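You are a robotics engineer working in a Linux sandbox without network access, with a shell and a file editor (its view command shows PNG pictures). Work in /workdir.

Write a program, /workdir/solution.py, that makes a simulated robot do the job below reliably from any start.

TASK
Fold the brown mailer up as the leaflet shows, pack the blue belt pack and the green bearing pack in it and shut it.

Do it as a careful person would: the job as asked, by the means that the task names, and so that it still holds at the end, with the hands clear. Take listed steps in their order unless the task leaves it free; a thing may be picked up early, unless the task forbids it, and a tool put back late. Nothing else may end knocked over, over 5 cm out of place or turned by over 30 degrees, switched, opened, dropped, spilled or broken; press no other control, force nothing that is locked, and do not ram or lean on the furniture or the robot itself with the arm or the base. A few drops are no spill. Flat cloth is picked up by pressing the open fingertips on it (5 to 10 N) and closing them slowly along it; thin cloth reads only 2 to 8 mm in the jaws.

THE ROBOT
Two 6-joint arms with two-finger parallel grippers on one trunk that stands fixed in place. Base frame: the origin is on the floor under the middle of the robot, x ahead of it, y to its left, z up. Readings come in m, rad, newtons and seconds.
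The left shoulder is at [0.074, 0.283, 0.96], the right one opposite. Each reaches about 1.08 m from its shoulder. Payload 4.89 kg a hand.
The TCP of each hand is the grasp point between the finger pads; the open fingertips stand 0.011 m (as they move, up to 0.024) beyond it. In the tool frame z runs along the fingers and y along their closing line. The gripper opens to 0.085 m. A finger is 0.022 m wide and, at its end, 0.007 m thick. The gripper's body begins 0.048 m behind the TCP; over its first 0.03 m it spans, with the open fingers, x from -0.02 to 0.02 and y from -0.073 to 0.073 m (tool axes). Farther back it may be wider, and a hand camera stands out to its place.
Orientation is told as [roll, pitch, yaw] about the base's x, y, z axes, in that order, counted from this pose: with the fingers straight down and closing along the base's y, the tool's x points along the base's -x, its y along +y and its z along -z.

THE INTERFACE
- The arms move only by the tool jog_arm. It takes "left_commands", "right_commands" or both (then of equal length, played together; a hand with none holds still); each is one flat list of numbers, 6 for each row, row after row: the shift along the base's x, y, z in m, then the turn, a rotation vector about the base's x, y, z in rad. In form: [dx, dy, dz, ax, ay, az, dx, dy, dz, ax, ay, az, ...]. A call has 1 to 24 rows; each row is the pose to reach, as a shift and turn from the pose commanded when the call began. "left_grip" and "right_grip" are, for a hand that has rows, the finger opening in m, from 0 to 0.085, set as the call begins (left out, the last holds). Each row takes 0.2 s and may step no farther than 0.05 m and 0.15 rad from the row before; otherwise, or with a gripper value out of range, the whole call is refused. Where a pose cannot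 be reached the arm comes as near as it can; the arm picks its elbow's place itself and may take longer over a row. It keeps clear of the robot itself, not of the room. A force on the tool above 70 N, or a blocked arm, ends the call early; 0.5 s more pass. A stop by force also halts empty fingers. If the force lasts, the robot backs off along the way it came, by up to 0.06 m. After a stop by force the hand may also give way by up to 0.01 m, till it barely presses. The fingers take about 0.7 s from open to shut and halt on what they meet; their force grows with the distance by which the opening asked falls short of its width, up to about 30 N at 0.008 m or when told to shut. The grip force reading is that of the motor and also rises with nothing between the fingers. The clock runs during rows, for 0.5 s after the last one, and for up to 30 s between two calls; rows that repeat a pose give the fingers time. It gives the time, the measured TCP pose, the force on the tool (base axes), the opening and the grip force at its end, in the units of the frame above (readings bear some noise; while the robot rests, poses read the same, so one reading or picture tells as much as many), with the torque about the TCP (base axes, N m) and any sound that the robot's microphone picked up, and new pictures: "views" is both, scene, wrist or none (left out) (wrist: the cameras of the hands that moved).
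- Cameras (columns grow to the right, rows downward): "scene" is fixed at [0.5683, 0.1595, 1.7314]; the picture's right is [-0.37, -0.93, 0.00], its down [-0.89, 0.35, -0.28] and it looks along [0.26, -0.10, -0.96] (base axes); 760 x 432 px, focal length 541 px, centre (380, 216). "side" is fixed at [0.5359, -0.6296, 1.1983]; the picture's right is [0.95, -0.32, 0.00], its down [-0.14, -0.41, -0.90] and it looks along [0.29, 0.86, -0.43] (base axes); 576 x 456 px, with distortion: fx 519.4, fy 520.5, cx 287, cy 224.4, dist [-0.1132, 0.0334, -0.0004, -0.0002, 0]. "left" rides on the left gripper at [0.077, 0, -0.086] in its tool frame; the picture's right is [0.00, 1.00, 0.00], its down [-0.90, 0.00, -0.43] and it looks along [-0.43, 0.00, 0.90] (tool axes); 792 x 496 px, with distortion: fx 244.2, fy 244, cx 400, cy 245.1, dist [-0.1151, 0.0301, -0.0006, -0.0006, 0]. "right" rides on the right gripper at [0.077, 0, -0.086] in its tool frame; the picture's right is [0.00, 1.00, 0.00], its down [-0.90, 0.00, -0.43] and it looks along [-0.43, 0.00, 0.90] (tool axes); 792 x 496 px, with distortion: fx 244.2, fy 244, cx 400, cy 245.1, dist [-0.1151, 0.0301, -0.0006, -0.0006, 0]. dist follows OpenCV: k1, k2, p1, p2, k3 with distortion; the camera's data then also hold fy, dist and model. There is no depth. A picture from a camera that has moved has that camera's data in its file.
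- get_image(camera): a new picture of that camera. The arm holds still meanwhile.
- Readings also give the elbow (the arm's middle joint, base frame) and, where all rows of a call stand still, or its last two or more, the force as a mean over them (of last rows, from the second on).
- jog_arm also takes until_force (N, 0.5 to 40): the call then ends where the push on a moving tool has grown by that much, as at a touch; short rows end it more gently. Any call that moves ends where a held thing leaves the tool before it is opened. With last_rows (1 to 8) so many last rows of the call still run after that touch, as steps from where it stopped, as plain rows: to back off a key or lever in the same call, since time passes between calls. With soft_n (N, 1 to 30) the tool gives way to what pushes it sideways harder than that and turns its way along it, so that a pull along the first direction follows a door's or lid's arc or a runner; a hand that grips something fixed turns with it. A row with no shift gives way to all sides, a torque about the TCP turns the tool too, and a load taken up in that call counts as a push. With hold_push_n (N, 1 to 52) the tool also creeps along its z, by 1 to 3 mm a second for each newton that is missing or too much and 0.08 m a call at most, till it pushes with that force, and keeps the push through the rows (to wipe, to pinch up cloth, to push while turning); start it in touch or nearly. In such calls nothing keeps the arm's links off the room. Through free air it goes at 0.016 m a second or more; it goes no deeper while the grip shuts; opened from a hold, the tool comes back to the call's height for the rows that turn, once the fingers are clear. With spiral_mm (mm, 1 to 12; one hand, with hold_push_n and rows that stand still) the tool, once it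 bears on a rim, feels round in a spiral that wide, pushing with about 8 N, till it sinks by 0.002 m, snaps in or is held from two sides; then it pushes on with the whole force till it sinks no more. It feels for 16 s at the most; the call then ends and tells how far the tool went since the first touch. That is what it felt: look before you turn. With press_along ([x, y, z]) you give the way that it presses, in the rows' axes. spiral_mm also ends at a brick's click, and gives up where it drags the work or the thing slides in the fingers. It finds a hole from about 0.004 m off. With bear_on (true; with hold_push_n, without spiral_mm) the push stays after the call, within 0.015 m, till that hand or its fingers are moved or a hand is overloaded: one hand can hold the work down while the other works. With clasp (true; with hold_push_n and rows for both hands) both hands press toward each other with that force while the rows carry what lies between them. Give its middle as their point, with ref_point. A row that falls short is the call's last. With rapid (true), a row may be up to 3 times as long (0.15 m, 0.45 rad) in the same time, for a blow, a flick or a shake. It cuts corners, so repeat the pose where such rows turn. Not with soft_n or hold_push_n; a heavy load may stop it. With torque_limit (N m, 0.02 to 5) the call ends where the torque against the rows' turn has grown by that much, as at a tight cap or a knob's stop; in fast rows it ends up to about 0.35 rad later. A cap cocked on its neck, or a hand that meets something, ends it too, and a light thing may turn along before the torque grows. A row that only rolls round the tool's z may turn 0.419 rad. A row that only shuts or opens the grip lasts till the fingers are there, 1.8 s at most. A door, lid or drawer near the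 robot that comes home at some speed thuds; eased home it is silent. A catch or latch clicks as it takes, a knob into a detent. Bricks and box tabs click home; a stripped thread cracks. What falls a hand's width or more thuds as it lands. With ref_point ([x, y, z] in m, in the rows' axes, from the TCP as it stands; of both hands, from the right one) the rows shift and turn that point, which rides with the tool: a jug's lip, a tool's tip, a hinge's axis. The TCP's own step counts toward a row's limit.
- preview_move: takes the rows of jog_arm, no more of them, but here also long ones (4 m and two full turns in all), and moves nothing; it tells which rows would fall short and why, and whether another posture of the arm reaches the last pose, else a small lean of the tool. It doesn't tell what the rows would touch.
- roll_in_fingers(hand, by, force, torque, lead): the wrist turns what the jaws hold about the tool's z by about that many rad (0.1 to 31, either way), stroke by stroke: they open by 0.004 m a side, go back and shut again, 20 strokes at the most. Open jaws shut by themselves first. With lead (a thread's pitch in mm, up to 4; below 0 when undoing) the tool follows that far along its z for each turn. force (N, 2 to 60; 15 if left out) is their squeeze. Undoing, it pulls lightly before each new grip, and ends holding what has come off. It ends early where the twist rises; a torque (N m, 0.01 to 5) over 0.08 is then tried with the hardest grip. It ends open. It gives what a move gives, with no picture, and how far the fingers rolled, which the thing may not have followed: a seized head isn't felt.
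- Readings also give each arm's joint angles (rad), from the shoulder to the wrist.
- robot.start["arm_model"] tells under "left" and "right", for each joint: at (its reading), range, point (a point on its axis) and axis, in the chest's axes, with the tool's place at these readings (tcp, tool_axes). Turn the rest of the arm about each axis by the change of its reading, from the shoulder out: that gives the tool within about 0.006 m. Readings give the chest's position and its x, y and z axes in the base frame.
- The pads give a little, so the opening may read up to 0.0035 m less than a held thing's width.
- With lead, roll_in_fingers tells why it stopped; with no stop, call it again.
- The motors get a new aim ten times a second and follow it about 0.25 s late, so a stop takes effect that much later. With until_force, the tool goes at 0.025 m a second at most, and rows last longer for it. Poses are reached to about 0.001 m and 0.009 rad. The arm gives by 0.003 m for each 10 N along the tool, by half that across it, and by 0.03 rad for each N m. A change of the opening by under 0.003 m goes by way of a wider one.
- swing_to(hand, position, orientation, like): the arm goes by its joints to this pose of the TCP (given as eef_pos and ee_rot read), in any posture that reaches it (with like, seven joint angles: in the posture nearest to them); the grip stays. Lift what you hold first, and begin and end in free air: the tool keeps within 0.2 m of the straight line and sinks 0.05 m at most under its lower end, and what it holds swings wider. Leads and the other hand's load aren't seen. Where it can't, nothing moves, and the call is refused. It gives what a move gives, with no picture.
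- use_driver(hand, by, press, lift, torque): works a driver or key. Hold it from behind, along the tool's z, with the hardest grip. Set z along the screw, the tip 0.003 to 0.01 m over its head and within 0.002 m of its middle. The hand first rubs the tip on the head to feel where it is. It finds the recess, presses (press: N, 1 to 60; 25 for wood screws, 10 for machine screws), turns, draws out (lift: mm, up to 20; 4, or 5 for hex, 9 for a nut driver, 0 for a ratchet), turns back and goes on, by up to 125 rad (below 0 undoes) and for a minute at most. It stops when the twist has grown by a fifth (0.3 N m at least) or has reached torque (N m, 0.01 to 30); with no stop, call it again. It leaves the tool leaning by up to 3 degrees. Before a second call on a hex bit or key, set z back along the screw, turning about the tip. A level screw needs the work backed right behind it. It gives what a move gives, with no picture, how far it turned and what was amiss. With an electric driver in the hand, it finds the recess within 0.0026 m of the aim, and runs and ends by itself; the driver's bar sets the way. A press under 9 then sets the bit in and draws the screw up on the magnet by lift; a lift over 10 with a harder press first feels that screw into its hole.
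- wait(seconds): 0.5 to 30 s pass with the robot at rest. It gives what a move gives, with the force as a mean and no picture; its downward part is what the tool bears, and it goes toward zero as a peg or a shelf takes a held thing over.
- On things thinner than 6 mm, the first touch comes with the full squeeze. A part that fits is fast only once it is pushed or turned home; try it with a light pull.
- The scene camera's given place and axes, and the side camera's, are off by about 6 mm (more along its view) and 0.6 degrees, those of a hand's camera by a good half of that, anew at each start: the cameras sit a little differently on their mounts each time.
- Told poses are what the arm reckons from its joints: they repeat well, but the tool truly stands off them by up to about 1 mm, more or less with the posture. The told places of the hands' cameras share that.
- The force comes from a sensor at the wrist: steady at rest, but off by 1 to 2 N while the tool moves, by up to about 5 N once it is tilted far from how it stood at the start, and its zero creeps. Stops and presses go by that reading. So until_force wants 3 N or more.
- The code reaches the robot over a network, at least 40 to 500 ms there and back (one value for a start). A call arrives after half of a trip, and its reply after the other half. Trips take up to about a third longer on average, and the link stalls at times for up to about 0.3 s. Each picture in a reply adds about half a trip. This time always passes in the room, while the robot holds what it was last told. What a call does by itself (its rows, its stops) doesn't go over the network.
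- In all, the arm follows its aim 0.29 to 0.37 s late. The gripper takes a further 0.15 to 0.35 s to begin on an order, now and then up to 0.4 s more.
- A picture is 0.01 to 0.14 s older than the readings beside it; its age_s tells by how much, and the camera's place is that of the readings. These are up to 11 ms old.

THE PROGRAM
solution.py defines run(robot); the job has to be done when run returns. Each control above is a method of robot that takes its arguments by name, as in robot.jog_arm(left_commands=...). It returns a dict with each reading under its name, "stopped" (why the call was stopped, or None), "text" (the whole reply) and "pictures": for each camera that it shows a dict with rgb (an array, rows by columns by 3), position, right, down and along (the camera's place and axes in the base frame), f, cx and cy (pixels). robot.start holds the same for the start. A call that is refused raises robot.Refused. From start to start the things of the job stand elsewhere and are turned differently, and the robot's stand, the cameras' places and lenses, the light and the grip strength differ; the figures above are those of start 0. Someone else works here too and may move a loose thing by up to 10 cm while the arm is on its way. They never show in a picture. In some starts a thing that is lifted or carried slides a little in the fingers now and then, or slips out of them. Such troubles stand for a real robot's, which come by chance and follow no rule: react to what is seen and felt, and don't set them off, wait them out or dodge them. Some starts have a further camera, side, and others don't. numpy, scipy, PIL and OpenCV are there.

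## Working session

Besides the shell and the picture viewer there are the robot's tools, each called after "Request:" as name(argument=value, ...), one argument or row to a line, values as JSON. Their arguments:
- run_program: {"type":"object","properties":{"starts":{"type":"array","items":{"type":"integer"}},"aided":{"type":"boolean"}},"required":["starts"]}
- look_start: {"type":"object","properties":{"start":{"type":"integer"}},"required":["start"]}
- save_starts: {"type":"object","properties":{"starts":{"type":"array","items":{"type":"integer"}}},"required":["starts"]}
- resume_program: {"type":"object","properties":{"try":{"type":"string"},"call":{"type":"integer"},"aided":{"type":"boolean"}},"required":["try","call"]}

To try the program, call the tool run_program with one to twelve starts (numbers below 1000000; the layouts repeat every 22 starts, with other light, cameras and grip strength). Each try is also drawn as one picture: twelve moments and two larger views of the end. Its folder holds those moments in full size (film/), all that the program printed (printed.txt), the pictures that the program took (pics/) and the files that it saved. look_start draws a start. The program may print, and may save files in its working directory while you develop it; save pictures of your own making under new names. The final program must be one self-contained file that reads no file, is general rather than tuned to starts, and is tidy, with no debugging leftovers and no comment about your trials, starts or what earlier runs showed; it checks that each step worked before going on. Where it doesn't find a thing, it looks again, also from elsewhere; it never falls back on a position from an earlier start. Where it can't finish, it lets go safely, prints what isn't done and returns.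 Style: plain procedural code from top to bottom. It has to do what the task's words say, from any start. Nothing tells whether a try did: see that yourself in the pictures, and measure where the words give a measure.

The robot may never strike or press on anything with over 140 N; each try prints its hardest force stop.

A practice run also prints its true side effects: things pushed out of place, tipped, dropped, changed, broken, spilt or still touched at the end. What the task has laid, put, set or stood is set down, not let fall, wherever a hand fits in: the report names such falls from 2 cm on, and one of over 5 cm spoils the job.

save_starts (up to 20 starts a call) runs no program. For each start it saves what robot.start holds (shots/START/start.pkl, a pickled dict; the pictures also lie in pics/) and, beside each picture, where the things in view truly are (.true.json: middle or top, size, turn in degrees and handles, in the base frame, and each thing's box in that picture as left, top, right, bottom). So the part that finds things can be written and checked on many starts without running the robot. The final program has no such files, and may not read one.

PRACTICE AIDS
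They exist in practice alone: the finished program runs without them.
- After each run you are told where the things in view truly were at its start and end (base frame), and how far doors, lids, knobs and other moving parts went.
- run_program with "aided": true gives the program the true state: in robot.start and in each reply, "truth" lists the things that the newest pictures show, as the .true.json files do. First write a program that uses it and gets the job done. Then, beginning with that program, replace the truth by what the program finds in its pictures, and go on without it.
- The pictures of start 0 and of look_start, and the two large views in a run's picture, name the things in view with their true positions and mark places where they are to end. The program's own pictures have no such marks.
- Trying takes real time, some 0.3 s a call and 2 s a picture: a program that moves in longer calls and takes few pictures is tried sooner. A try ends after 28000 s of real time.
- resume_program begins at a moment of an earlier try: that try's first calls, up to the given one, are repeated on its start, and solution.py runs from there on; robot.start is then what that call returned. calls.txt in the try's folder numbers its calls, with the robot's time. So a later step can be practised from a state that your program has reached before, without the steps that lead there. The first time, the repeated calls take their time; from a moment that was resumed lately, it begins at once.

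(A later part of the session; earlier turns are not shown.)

```bash
cd /workdir; ls; ls w; wc -l w/*.py
```

```text
__pycache__
lg
mk
pics
runs
shots
solution.py
start0
w
cam.py
chk.py
dry.py
e1.py
e2.py
e3.py
e4.py
e5.py
e6.py
kin.py
leaf.png
lib.py
lib0.py
mos.py
o.png
r.py
sc0.png
sc1.png
sc2.png
sc3.png
steps.py
steps_032.py
v.png
   26 w/cam.py
   12 w/chk.py
   33 w/dry.py
   21 w/e1.py
   26 w/e2.py
   25 w/e3.py
   25 w/e4.py
   32 w/e5.py
   24 w/e6.py
   33 w/kin.py
  155 w/lib.py
  108 w/lib0.py
   12 w/mos.py
    4 w/r.py
  243 w/steps.py
  242 w/steps_032.py
 1021 total
```

```bash
cd /workdir; cat w/lib.py; cat w/r.py; cat mk; cat lg
```

```text
import numpy as np, cv2, builtins
from scipy.spatial.transform import Rotation as Rot
np.set_printoptions(precision=4, suppress=True, linewidth=200)
R0=np.diag([-1.,1.,-1.])
S={}
LOG=open('log.txt','w')
def print(*a):
    builtins.print(*a,file=LOG); LOG.flush()
def sd(a): return np.sin(np.radians(a))
def cd(a): return np.cos(np.radians(a))
def rv(v): return Rot.from_rotvec(v).as_matrix()
def rx(a): return rv([np.radians(a),0,0])
def ry(a): return rv([0,np.radians(a),0])
def rz(a): return rv([0,0,np.radians(a)])
def unit(v):
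    v=np.asarray(v,float); return v/np.linalg.norm(v)
def V(*a): return np.array(a,float)
def pose_of(r,h):
    return np.array(r[h+'_eef_pos'],float), Rot.from_euler('xyz',r[h+'_ee_rot']).as_matrix()@R0
def init(robot):
    S['robot']=robot; S['r']=robot.start; S['n']=0
    if 'left_eef_pos' not in robot.start: S['r']=robot.wait(seconds=0.5); S['n']+=1
    S['cmd']={h:pose_of(S['r'],h) for h in('left','right')}
    S['w']={h:S['r'][h+'_grip_width']*1000 for h in('left','right')}
    S['T']={}; S['seen']=[]
    truth(robot.start)
def truth(r):
    t=r.get('truth')
    if t is None: return
    S['seen']=[x['name'] for x in t]
    for x in t: S['T'][x['name']]=x
def setframe(x,y,a):
    S['o']=np.array([x,y,0.740]); S['M']=rz(a); S['yaw']=a
def frame():
    m=S['T']['brown mailer']; c=V(*m['centre'][:2]); a=m['yaw']
    ref={'left outer wall':(-93.3,0),'right outer wall':(93.3,0),'front wall':(0,-56.5),'back wall':(0,56.5)}
    A=[(0,0)];B=[c]
    for k,p in ref.items():
        if 'brown mailer '+k in S['seen']: A.append(p); B.append(V(*S['T']['brown mailer '+k]['pivot'][:2]))
    A=V(*A)/1000;B=V(*B)
    if len(A)>2:
        a0=A-A.mean(0);b0=B-B.mean(0)
        a2=np.degrees(np.arctan2((a0[:,0]*b0[:,1]-a0[:,1]*b0[:,0]).sum(),(a0*b0).sum())); a=float(np.clip(a2,a-.5,a+.5))
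    c=(B-A@rz(a)[:2,:2].T).mean(0)
    setframe(c[0],c[1],a)
def W(p): return S['o']+S['M']@(np.asarray(p,float)/1000)
def L(p): return S['M'].T@(np.asarray(p,float)-S['o'])*1000
def ori(z,x):
    z=unit(z); x=np.asarray(x,float); x=unit(x-z*(x@z))
    return np.stack([x,np.cross(z,x),z],1)
def lean(t,az,cam):
    """hand leaning by t toward azimuth az (0=+x, -90=front); cam = azimuth of the camera before leaning"""
    return rv(np.radians(t)*V(-sd(az),cd(az),0))@ori([0,0,-1],[cd(cam),sd(cam),0])
def tipz(w):
    y=37.0-(85-w)/2
    return 11+np.sqrt(57.5**2-y*y)-44.0
def tip(p,R,off=(0,0,24)):
    R=S['M']@R
    return W(p)-R@(np.asarray(off,float)/1000), R
def tipnow(h,off=None):
    p,R=pose_of(S['r'],h)
    if off is None: off=(0,0,tipz(min(85,S['r'][h+'_grip_width']*1000)))
    return L(p+R@V(*off)/1000)
def force(h): return S['M'].T@np.array(S['r'][h+'_force'])
def rep(tag='',hands=('left','right')):
    r=S['r']; s='%s #%d'%(tag,S['n'])
    for h in hands:
        s+=' %s%s F%s'%(h[0].upper(),np.round(tipnow(h),1).tolist(),np.round(force(h),1).tolist())
        if r[h+'_grip_width']>0.0003: s+=' w%.1f'%(r[h+'_grip_width']*1000)
    print(s.replace(', ',' '))
def short(k): return ''.join(w[0] for w in k[13:].split()).replace('llw','LW').replace('rlw','RW')
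def image(c,name=None):
    r=S['robot'].get_image(camera=c); truth(r); S['n']+=1
    import inspect,pickle
    p=r['pictures'][c]; cv2.imwrite('d%03d_%s.png'%(S['n'],c),p['rgb'][...,::-1])
    S.setdefault('D',[]).append(dict(n=S['n'],c=c,cam={k:v for k,v in p.items() if k!='rgb'},truth=r.get('truth'),hands={h:pose_of(S['r'],h)+(S['r'][h+'_grip_width'],) for h in HANDS},where=[f.function+':%d'%f.lineno for f in inspect.stack(0)[2:4]]))
    pickle.dump(S['D'],open('data.pkl','wb'))
    return r['pictures'][c]
def angles(cams=('scene',),tag='',name=None):
    seen=[]
    for c in cams:
        image(c,name and name+'_'+c); seen+=S['seen']
    S['seen']=seen
    m=S['T']['brown mailer']
    if 'o' not in S: frame()
    for e in ('front','back'):
        k='brown mailer %s wall'%e
        for q in ('left','right'):
            t='brown mailer %s %s ear'%(q,e)
            if k not in seen and t in seen:
                a=S['M'].T@V(*S['T'][t]['axis']); a*=np.sign(a[2])
                S['T'][k]=dict(now=np.degrees(np.arctan2(a[2],a[1]*(1 if e=='back' else -1)))); S['est']=S.get('est',[])+[k]; seen=seen+[k]
    print('   A',tag,'#%d'%S['n'],np.round(L(m['centre'])).astype(int).tolist() if 'brown mailer' in seen else '?',m['yaw'],m['tilt'],' '.join('%s=%.0f'%(short(k),v['now']) for k,v in sorted(S['T'].items()) if 'now' in v and k in seen and abs(v['now'])>1.5))
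def sync(h): S['cmd'][h]=pose_of(S['r'],h)
def note(r):
    S['clicks']=S.get('clicks',0)+r['text'].count('click')
    t=[l for l in r['text'].split('\n') if not l.startswith(('left_','right_','time_s','chest','left joints','right joints'))]
    t=[l for l in t if 'changed by as much as was asked' not in l and not (l.startswith('stops so far') and len(l)<50)]
    t+=['%s=%s'%(k,r[k]) for k in r if 'sound' in k and r[k]]
    if t: print('   !!#%d'%S['n'],' | '.join(t)[:230])
def move(left=None,right=None,step=0.04,astep=0.14,lg=None,rg=None,hold=0,**kw):
    paths={h:(p if isinstance(p,list) else [p]) for h,p in(('left',left),('right',right)) if p is not None}
    n=max(len(p) for p in paths.values())
    rows={h:[] for h in paths}; cur={h:S['cmd'][h] for h in paths}
    for i in range(n):
        tg={h:paths[h][min(i,len(paths[h])-1)] for h in paths}
        dr={h:Rot.from_matrix(tg[h][1]@cur[h][1].T).as_rotvec() for h in paths}
        k=max(1,max(int(np.ceil(max(np.linalg.norm(tg[h][0]-cur[h][0])/step,np.linalg.norm(dr[h])/astep)-1e-6)) for h in paths))
        for h in paths:
            for j in range(1,k+1):
                rows[h].append((cur[h][0]+(tg[h][0]-cur[h][0])*j/k, rv(dr[h]*j/k)@cur[h][1]))
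        cur=tg
    for h in paths: rows[h]+=[rows[h][-1]]*hold
    N=len(next(iter(rows.values())))
    for i in range(0,N,24):
        a=dict(kw)
        for h in paths:
            p0,Q=S['cmd'][h]
            a[h+'_commands']=[float(v) for p,R in rows[h][i:i+24] for v in np.r_[p-p0,Rot.from_matrix(R@Q.T).as_rotvec()]]
        if lg is not None and i==0: a['left_grip']=lg/1000
        if rg is not None and i==0: a['right_grip']=rg/1000
        r=S['robot'].jog_arm(**a); S['r']=r; truth(r); S['n']+=1; note(r)
        if r['stopped'] and 'passed its limit' in r['stopped']: rep('HARD'); angles(('scene','left','right'),'hard','hard'); raise SystemError('hard stop')
        if 'out of reach' in r['text'] or 'thud' in r['text']: rep('BAD'); raise SystemError('reach or thud')
        if r['stopped'] and 'left the tool' in r['stopped']:
            for h in paths: sync(h)
            return move(**{h:rows[h][i+1:] or rows[h][-1:] for h in paths},step=step,astep=astep,**kw)
        if r['stopped']:
            for h in paths:
                pts=[S['cmd'][h]]+rows[h][i:i+24]; m=pose_of(r,h)[0]; best=None
                for (p,P),(q,Q) in zip(pts,pts[1:]):
                    t=np.clip((m-p)@(q-p)/max((q-p)@(q-p),1e-12),0,1); x=p+t*(q-p); e=np.linalg.norm(x-m)
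                    if best is None or e<best[0]: best=(e,(x,rv(t*Rot.from_matrix(Q@P.T).as_rotvec())@P))
                S['cmd'][h]=best[1] if best[0]<0.003 else pose_of(r,h)
            break
        for h in paths:
            S['cmd'][h]=rows[h][min(i+23,N-1)]
            e=np.linalg.norm(S['cmd'][h][0]-pose_of(r,h)[0])
            if e>0.02: print('   off',h,round(e*1000))
    return r
def go(h,path,w=None,**kw):
    return move(**{h:path,h[0]+'g':w},**kw)
def shift(h,d):
    p,R=S['cmd'][h]; return p+S['M']@(np.asarray(d,float)/1000),R
def back(h,d):
    p,R=S['cmd'][h]; return p-R[:,2]*d/1000,R
def bear(h,n=22):
    go(h,shift(h,[0,0,-25]),until_force=4)
    go(h,shift(h,[0,0,0]),hold=5,hold_push_n=n,bear_on=True,press_along=[0,0,-1]); sync(h)
def unbear(h):
    w=S['r'][h+'_grip_width']*1000
    go(h,shift(h,[0,0,14]),w+4 if w>5 else None,hold=1); sync(h)
HANDS=('left','right')
SG={'left':-1,'right':1}
OTHER={'left':'right','right':'left'}
def run(robot):
    init(robot); frame(); S['packs']=0
    try: job((0.642,float(np.clip(S['o'][1],.1,.17)),-90))
    except (SystemError,SystemExit) as e: print('FAILED',e)
#!/bin/bash
cd /workdir; cat w/lib.py w/steps.py w/r.py > solution.py; python3 -m py_compile solution.py
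python3 w/chk.py solution.py
#!/bin/bash
# lg run_start [from-regex] [lines]
d=/workdir/runs/$1; [ -z "$1" ] && d=$(ls -dt /workdir/runs/* | head -1); echo $d; cut -c1-240 $d/log.txt | sed -E 's/ (lbe|lfe|rbe|rfe|low|row)=(8[0-9]|9[0-4])//g; s/ (LW|RW)=(4|5)[0-9]//g' | sed -n "/${2:-.}/,\$p" | head -${3:-200}; cut -c1-200 $d/printed.txt | tail -3
```

```bash
cd /workdir; cat w/steps.py
```

```text
def hinge(k): return S['T']['brown mailer '+k]['now']
def pull(goal):
    R=lean(0,0,-90)
    P=lambda h,dx,z: tip([SG[h]*(148+dx),67+dx,z],R)
    move(left=P('left',5,120),right=P('right',5,120),lg=0,rg=0)
    move(left=P('left',5,10),right=P('right',5,10))
    z={}
    for h in HANDS:
        go(h,P(h,5,-5),until_force=3); z[h]=tipnow(h)[2]; rep('table',(h,))
    a=V(S['o'][0],S['o'][1],S['yaw']); path={h:[] for h in HANDS}
    for t in np.linspace(0,1,8):
        setframe(*(a+(V(*goal)-a)*t))
        for h in HANDS: path[h].append(P(h,0,z[h]+0.3))
    move(**path,step=0.012,hold=1); rep('pulled')
    move(**{h:[P(h,3,2),P(h,3,100)] for h in HANDS})
    angles(('left','right')); frame()
def hold_base(h):
    s=SG[h]; R=lean(0,0,-90); P=lambda x,y,z: tip([s*x,y,z],R,(0,0,tipz(40)))
    go(h,[P(200,5,130),P(32,5,110),P(32,17,50),P(32,17,14)],40,hold=1); bear(h,25); rep('hold')
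def free_base(h):
    s=SG[h]; R=lean(0,0,-90); P=lambda x,y,z: tip([s*x,y,z],R,(0,0,tipz(40)))
    unbear(h); go(h,[P(32,10,50),P(32,5,110),P(200,0,130)])
def front_wall():
    R=lean(45,-90,-90); X=62
    def at(a):
        r=np.interp(a,[0,90,140],[50,42,42]); d=np.interp(a,[0,45,90,135,180],[15,13,9,2,9])
        return tip([X,-56.5-r*cd(a)-d*sd(a),1.5+r*sd(a)-d*cd(a)],R)
    go('right',[tip([150,-150,100],R),tip([X,-150,40],R),tip([X,-150,-22],R),tip([X,-112,-22],R)],0,hold=1)
    go('right',[at(a) for a in range(10,131,10)],hold=1); rep('arc'); angles(('right',))
    go('right',[at(a) for a in range(140,161,10)],hold=1); rep('arc'); angles(('right',))
    go('right',[at(a) for a in range(165,186,5)],until_force=12); rep('arc'); angles(('right',),'top','ftop')
    go('right',[at(a) for a in range(165,59,-15)]+[tip([X,-120,60],R),tip([X,-120,110],R)]); angles(('right',),'rest'); frame()
def ear_point(s,e,b,f,h=24,r=36,t=10):
    u=V(0,e*cd(b),sd(b)); m=V(0,-e*sd(b),cd(b)); x=V(s,0,0)
    return V(s*90,e*56.5,1.5)+h*u+r*(cd(f)*x+sd(f)*m)+t*(sd(f)*x-cd(f)*m)
def ears(h,top=160):
    s=SG[h]; az=90-90*s
    for e,k in ((-1,'front wall'),(1,'back wall')):
        b=hinge(k)
        Rf=lambda f: rx(np.interp(f,[30,120],[-e*(95-b),12*(e>0)]))@lean(np.interp(f,[30,110],[45,25]),az,-90)
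        at=lambda f: tip(ear_point(s,e,b,f),Rf(f))
        p=ear_point(s,e,b,0,t=28); R=Rf(0)
        go(h,[tip([s*180,p[1],110],R),tip([s*175,p[1],50],R),tip(p,R)],0,hold=1)
        go(h,[at(f) for f in np.linspace(0,top,12)],hold=1); rep('ear',(h,)); angles((h,))
        go(h,[at(f) for f in np.linspace(top-15,60,6)]+[tip([s*150,e*45,45],Rf(60)),tip([s*180,e*45,110],Rf(60))]); angles((h,),'rest')
def lift_side(h):
    s=SG[h]; R=lean(50,-90,-90)
    def at(a):
        r=95; d=np.interp(a,[0,90],[13,8]); y=np.interp(a,[0,15],[-46,-40])
        return tip([s*(93.3+r*cd(a)+d*sd(a)),y,1.5+r*sd(a)-d*cd(a)],R)
    go(h,[tip([s*190,-90,100],R),tip([s*188,-80,-25],R),tip([s*188,-47,-25],R)],0,hold=1)
    go(h,[at(a) for a in range(0,81,10)],hold=1); rep('lift',(h,)); angles((h,))
    go(h,[at(a) for a in range(70,19,-10)]+[shift_tip(at(20),[0,-45,0]),shift_tip(at(20),[s*40,-45,90])]); angles((h,),'rest')
def shift_tip(P,d): return P[0]+S['M']@V(*d)/1000,P[1]
def right_walls(h):
    s=SG[h]; az=90-90*s
    for e in (1,-1):
        R=rx(-e*20)@lean(45,az,-90)
        P=lambda x,y,z: tip([s*x,e*y,z],R)
        go(h,[P(180,100,110),P(150,100,50),P(76,100,42)],0,hold=1)
        go(h,[P(76,66,42)],step=0.012,hold=1); rep('right',(h,)); angles((h,))
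        go(h,[P(76,100,42),P(150,100,50),P(180,100,110)]); angles((h,),'rest')
def vee(a,r):
    k=min(0.62*a,45+0.25*a); c=V(93.3-6.8*sd(k),59.5+6.8*cd(k))
    return c+r*V(-sd(a),cd(a)),V(cd(a),sd(a))
def wrap_R(h,t):
    s=SG[h]; return lean(t,90-90*s,-90)@ry(-15)
def wrap_side(h):
    s=SG[h]; w=59; Y=-4
    def P(x,z,t): return tip([s*x,Y,z],wrap_R(h,t),(0,s*(w/2+3),tipz(w)-1))
    A=lambda a: P(93.3+99*cd(a)+4.5*sd(a),1.5+99*sd(a)-4.5*cd(a),48)
    def B(a):
        p,n=vee(a,np.interp(a,[20,50,80,90],[32,22,22,30])); return P(*(p+4.5*n),np.interp(a,[60,90],[48,42]))
    go(h,[P(245,120,48),P(235,62,48),P(200,62,48)],w,hold=1)
    go(h,[A(a) for a in range(40,91,10)]+[B(a) for a in range(10,91,10)],hold=1); rep('over'); angles((h,),'','w2')
    squeeze(h,[100])
def squeeze(h,As):
    s=SG[h]; Y=-4
    def C(a):
        r=np.interp(a,[120,150],[36,48])
        p,n=vee(a,r); p=p+1.5*n; q=V(95.3,np.interp(a,[120,150],[24,11])); d=q-p; v=np.linalg.norm(d); c=(p+q)/2
        return tip([s*c[0],Y,c[1]],wrap_R(h,np.degrees(np.arctan2(-d[1],d[0]))),(0,0,tipz(v))),v
    for a in As:
        p,v=C(a); go(h,p); go(h,p,v,hold=2); rep('C%d'%a,(h,)); angles((h,),'','w3_%d'%a)
def guard(n=18):
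    for h in HANDS:
        if np.linalg.norm(force(h))>n and not S['r'].get(h+'_still pressing with') and not any(k.startswith(h+'_still') for k in S['r']):
            rep('GUARD'); angles(('scene','left','right'),'g','g'); raise SystemError('guard')
def ear_free(h):
    s=SG[h]
    go(h,shift(h,[0,0,2]),24,hold=3); go(h,[shift(h,[0,-25,60]),shift(h,[s*70,-40,110])])
def ear_hold(h):
    s=SG[h]
    P=lambda y,z,f=35,x=91: tip([s*x,y,z],lean(f,-90,-90))
    go(h,[P(-40,120,35,150),P(-20,80,35,94),P(8.5,30,35,93)],26,hold=1)
    go(h,P(8.5,30),0,hold=3); rep('pinch',(h,))
    go(h,P(8.5,-3),step=0.005,hold=1); rep('drag',(h,)); angles((h,))
    go(h,P(8.5,13),step=0.005); go(h,P(8.5,22),16,hold=3); angles((h,),'rest'); angles((OTHER[h],)); frame()
    go(h,P(6,22),0,hold=3)
    z=22
    for i in range(3):
        left=tipnow(h,(0,0,24))[2]-15.5
        if left<0.7: break
        z-=left+(4 if i==0 else 0)
        go(h,P(6,z),step=0.003,hold=2); rep('drag',(h,))
    go(h,P(6,tipnow(h,(0,0,24))[2]-1),step=0.004,hold=1); rep('ease',(h,)); angles((h,))
def lid_back(h,top=90):
    R=lean(30,-90,-90); s=SG[h]
    def at(a,r=80): return tip([s*30,56.5+r*sd(a)-6*cd(a),59.5+r*cd(a)+6*sd(a)],R)
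    go(h,[tip([s*150,0,170],R),tip([s*30,0,150],R),at(-10)],0)
    go(h,[at(b) for b in range(0,top+1,10)],hold=1); rep('lid',(h,)); angles((h,))
    go(h,[at(b) for b in range(top-10,9,-15)]+[tip([s*150,0,170],R)]); angles((h,),'rest')
def roll_side(h):
    s=SG[h]; S['clicks']=0
    wrap_side(h); guard(30); squeeze(h,[120,135,150,165])
    Q=lambda z: tip([s*89.5,-4,z],wrap_R(h,0))
    go(h,Q(15),0,step=0.003,hold=3); rep('shut'); angles((h,),'','w4')
    go(h,[Q(15),Q(15),Q(7)],8,step=0.002,hold=1); rep('loose',(h,)); angles((h,),'','w5')
    go(h,Q(7),30,hold=3); angles((h,),'open','w6')
    R=lean(0,0,-90); P=lambda z: tip([s*88,0,z],R)
    go(h,[shift(h,[0,-10,80])],hold=1); go(h,[P(90),P(72)],0,hold=2); angles((h,),'free')
    go(h,P(50),until_force=5); go(h,shift(h,[0,0,0]),hold=5,hold_push_n=25); sync(h); rep('press',(h,)); angles((h,))
    go(h,P(100),hold=1); angles((h,),'off','w7')
    if not S['clicks']: raise SystemExit('no click')
def hold_roll(h):
    s=SG[h]; R=lean(0,0,-90); P=lambda z: tip([s*90,0,z],R)
    go(h,[P(100)],30,hold=2); go(h,P(25),hold=1); go(h,P(25),0,hold=3); go(h,P(22),hold=1); rep('roll')
def free_roll(h):
    s=SG[h]; R=lean(0,0,-90); P=lambda z,x=90: tip([s*x,0,z],R)
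    go(h,P(25),30,hold=3); go(h,[P(100),P(140,170)])
def pack_pose(name):
    t=S['T'][name]; return L(t['centre']),t['yaw']-S['yaw']
def put(h,name,w,turn,at,zt):
    c,a=pack_pose(name); a=(a+turn)%180-180
    end=-90 if turn else (0 if a>-90 else -180)
    P=lambda x,y,z,a,ww: tip([x,y,z],lean(0,0,a),(0,0,tipz(ww)))
    go(h,[P(c[0],c[1],130,a,w)],85,hold=1); angles((h,)); c,b=pack_pose(name); a+=(b+turn-a+90)%180-90
    go(h,[P(c[0],c[1],40,a,w),P(c[0],c[1],zt,a,w)],min(85,w+22),hold=1); go(h,shift(h,[0,0,0]),0,hold=4); rep('grip',(h,))
    s=SG[h]
    go(h,[P(c[0],c[1],zt+12,a,w),P(s*190,at[1],zt+12,end,w),P(s*170,at[1],zt+75,end,w),P(*at,zt+75,end,w),P(*at,zt+12,end,w)],hold=1); rep('over',(h,)); angles((h,),'','k1'+h)
    go(h,P(*at,zt-3,end,w),until_force=4); rep('down',(h,))
    go(h,shift(h,[0,0,0.5]),min(85,w+6),hold=3); angles((h,),'open'); go(h,P(*at,120,end,w),hold=1); angles((h,),'','k2'+h); print(pack_pose(name))
def push_blue(h):
    R=lean(0,0,-90); P=lambda y,z: tip([0,y,z],R)
    go(h,[P(-20,120)],0,hold=1); go(h,[P(-39,70),P(-39,9)],hold=1); go(h,P(-6,9),step=0.012,hold=1); rep('push',(h,))
    go(h,[P(-14,10),P(-14,110),tip([SG[h]*200,-14,140],R)]); angles((h,)); print(pack_pose('blue belt pack'))
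def lid_pt(l,s,n=0,x=0):
    """point s along the lid, n off its outer face; l = lid angle from upright"""
    return V(x,56.5-s*sd(l)+n*cd(l),59.5+s*cd(l)+n*sd(l))
def crease_flap(h):
    CAMR=lean(0,0,-180)
    def F(l,t,r=4):
        return tip(lid_pt(l,109.5)+r*V(0,-sd(t),cd(t)),rx(t)@CAMR)
    def B(l,t,w,depth,gap=0):
        return tip(lid_pt(l,161)-depth*V(0,-sd(t),cd(t))-(w/2-1.5-gap)*V(0,cd(t),sd(t)),rx(t)@CAMR,(0,0,tipz(w)))
    l0=hinge('lid')
    go(h,[shift_tip(B(l0,15,60,-40,14),[-120,-60,10]),B(l0,15,60,-25,14),B(l0,15,60,20,14)],60,hold=1); rep('astride',(h,)); angles((h,),'','f0')
    go(h,[B(l,np.interp(l,[-50,-10],[15,0]),60,np.interp(l,[-45,-5],[20,44])) for l in np.linspace(l0,-2,7)],hold=1); rep('raised',(h,)); angles((h,))
    go(h,F(-2,0),0,step=0.012,hold=3); rep('pinch',(h,)); angles((h,),'','f1')
    go(h,[F(l,np.interp(l,[-62,-2],[58,0])) for l in range(-8,-63,-6)],hold=1); rep('bent',(h,)); angles((h,),'','f2')
    go(h,[F(l,np.interp(l,[-56,0,24],[58,62,76])) for l in range(-56,25,8)],hold=1); rep('up',(h,)); angles((h,),'','f3')
    go(h,[F(l,66) for l in (12,2)],hold=1)
    go(h,F(2,66),40,hold=3); go(h,F(2,66,80),hold=1); angles((h,),'rest','f4')
def crease_wings(l,t=68):
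    def P(h,x,n,w=32,sl=62):
        s=SG[h]; return tip(lid_pt(l,sl,-n,s*x),rx(l)@lean(t,90-90*s,-90-90*s),(0,0,tipz(w)))
    both=lambda pts,**k: move(**{h:[P(h,*p) for p in pts] for h in HANDS},**k)
    both([(190,-10,32,110),(145,-10)],lg=32,rg=32,hold=1); angles(HANDS,'','g0')
    both([(120,-4),(105,6),(92,13),(80,13)],step=0.012,hold=1); rep('mid'); angles(HANDS,'','g1')
    both([(32,13)],step=0.012,hold=1); rep('in'); angles(HANDS,'','g2')
    both([(28,3,6)],lg=0,rg=0,step=0.004,hold=3); rep('flat'); angles(HANDS,'','g3')
    wings_off(l,t)
def wings_off(l,t=68):
    def P(h,x,n,w=32,sl=62):
        s=SG[h]; return tip(lid_pt(l,sl,-n,s*x),rx(l)@lean(t,90-90*s,-90-90*s),(0,0,tipz(w)))
    both=lambda pts,**k: move(**{h:[P(h,*p) for p in pts] for h in HANDS},**k)
    both([(28,13)],lg=36,rg=36,step=0.004,hold=2)
    both([(28,24,66)],lg=66,rg=66,step=0.004,hold=2)
    both([(120,24,66),(170,24,66,100)],hold=1); angles(HANDS,'rest','g4')

def press_roll(h,y=-15):
    s=SG[h]; R=lean(20,90-90*s,90-90*s); P=lambda x,z: tip([s*x,y,z],R,(-11,0,24))
    go(h,[P(150,120),P(88,85),P(88,70)],0,hold=1); bear(h,18); rep('press',(h,))
def shut(h,w=70):
    X=-20; R=lean(0,0,-180)
    U=lambda y,z: tip([X,y-w/2,z],R,(0,0,tipz(w)))
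    A=lambda l,a: U(*lid_pt(l,109.5-a,1.5)[1:])
    go(h,[tip([-170,50,225],R),U(108,215),U(108,142)],w+8,hold=1); angles(HANDS,'','s0')
    go(h,[A(l,22) for l in range(-15,56,10)]+[A(58,22)],hold=1); rep('lid'); angles(HANDS,'','s1')
    go(h,A(58,22),w,hold=2)
    go(h,[A(58,50),A(58,76)],step=0.008,hold=1); rep('flap'); angles(HANDS,'','s2')
    go(h,[A(62,76),A(66,74),A(72,70)],step=0.004,hold=1); rep('in'); angles(HANDS,'','s3')
    go(h,[A(76,58),A(82,52),A(88,50)],step=0.004,hold=1); rep('down'); angles(HANDS,'','s4')
    go(h,U(-2,50),until_force=14); rep('shut'); angles(HANDS,'','s5')
    go(h,U(-2,130),hold=1); angles(HANDS,'rest','s6')
def back_wall():
    RL=lean(63,180,0)
    RH=lean(52,-90,-90); off=(11,0,tipz(60))
    H=lambda x,y,z: tip([x,y,z],RH,off)
    move(left=tip([-175,175,67],RL),right=H(0,-100,25),rg=60)
    go('right',H(0,-100,-24),step=0.008,hold=1); angles(('left',),'seesaw')
    go('left',[tip([-150,175,42],RL),tip([-72,175,14],RL)],step=0.02); rep('under')
    go('right',[H(0,-100,10)],step=0.008)
    go('right',[H(0,-100,55),H(-10,-8,55),H(-10,-8,20)]); bear('right',28); rep('hold'); angles(('right',),'held')
    def at(a):
        t=np.clip((a-30)/60,0,1)
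        r=118; d=np.interp(a,[10,60,140],[12,9,10])
        return tip([-72,56.5+r*cd(a)+d*sd(a),1.5+r*sd(a)-d*cd(a)],lean(63,180-20*t,-20*t))
    go('left',[at(a) for a in range(20,131,10)],hold=1); rep('arc')
    go('left',[at(a) for a in (135,140,143,146)],hold=2); rep('arc'); angles(('left',))
    R=at(90)[1]; R=S['M'].T@R
    go('left',[at(a) for a in range(130,49,-10)]+[tip([-190,135,100],R),tip([-200,5,130],lean(0,0,-90))])
    unbear('right'); go('right',[H(-10,-8,50),H(0,-130,80),H(150,-150,100)]); angles(HANDS,'rest'); frame()
def slide_back(d):
    go('right',shift('right',[110,0,40])); go('left',shift('left',[0,0,1.5]),hold=1); go('left',shift('left',[0,d,0]),step=0.015,hold=1)
    go('left',shift('left',[0,0,0]),30,hold=3); go('left',[shift('left',[0,-10,75]),shift('left',[-110,-40,115])])
def both_look(tag=''):
    angles(HANDS,tag); frame()
def home(h,w=None):
    go(h,tip([SG[h]*200,0,140],lean(0,0,-90)),w)
def job(goal):
    pull(goal); back_wall()
    hold_base('left'); front_wall(); ears('right')
    free_base('left'); both_look(); hold_base('right'); ears('left')
    lift_side('left'); right_walls('left'); free_base('right'); both_look()
    ear_hold('right'); job2()
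def job2():
    guard(45); lid_back('left',105); both_look(); roll_side('left')
    hold_roll('left'); ear_free('right'); both_look()
    lift_side('right'); both_look(); roll_side('right')
    slide_back(36); both_look()
    if S.get('packs',1):
        put('left','blue belt pack',45,0,(0,0),6); push_blue('left'); frame()
        put('right','green bearing pack',75,90,(0,-19),4)
    home('right',0); both_look(); press_roll('right',-30)
    crease_flap('left')
    go('left',[tip([-100,-60,230],rx(40)@lean(0,0,-180)),tip([-200,0,200],lean(10,180,-90)),tip([-200,40,190],lean(30,180,0))],32)
    unbear('right'); go('right',[shift('right',[60,0,60]),tip([200,0,160],lean(30,0,-90))]); both_look()
    crease_wings(hinge('lid')); frame()
    go('right',tip([200,0,150],lean(30,0,-90)),0)
    press_roll('right'); go('left',tip([-200,30,200],lean(30,180,-90)))
    shut('left')
    unbear('right'); go('right',shift('right',[60,0,60])); home('right'); home('left'); both_look('end')
```

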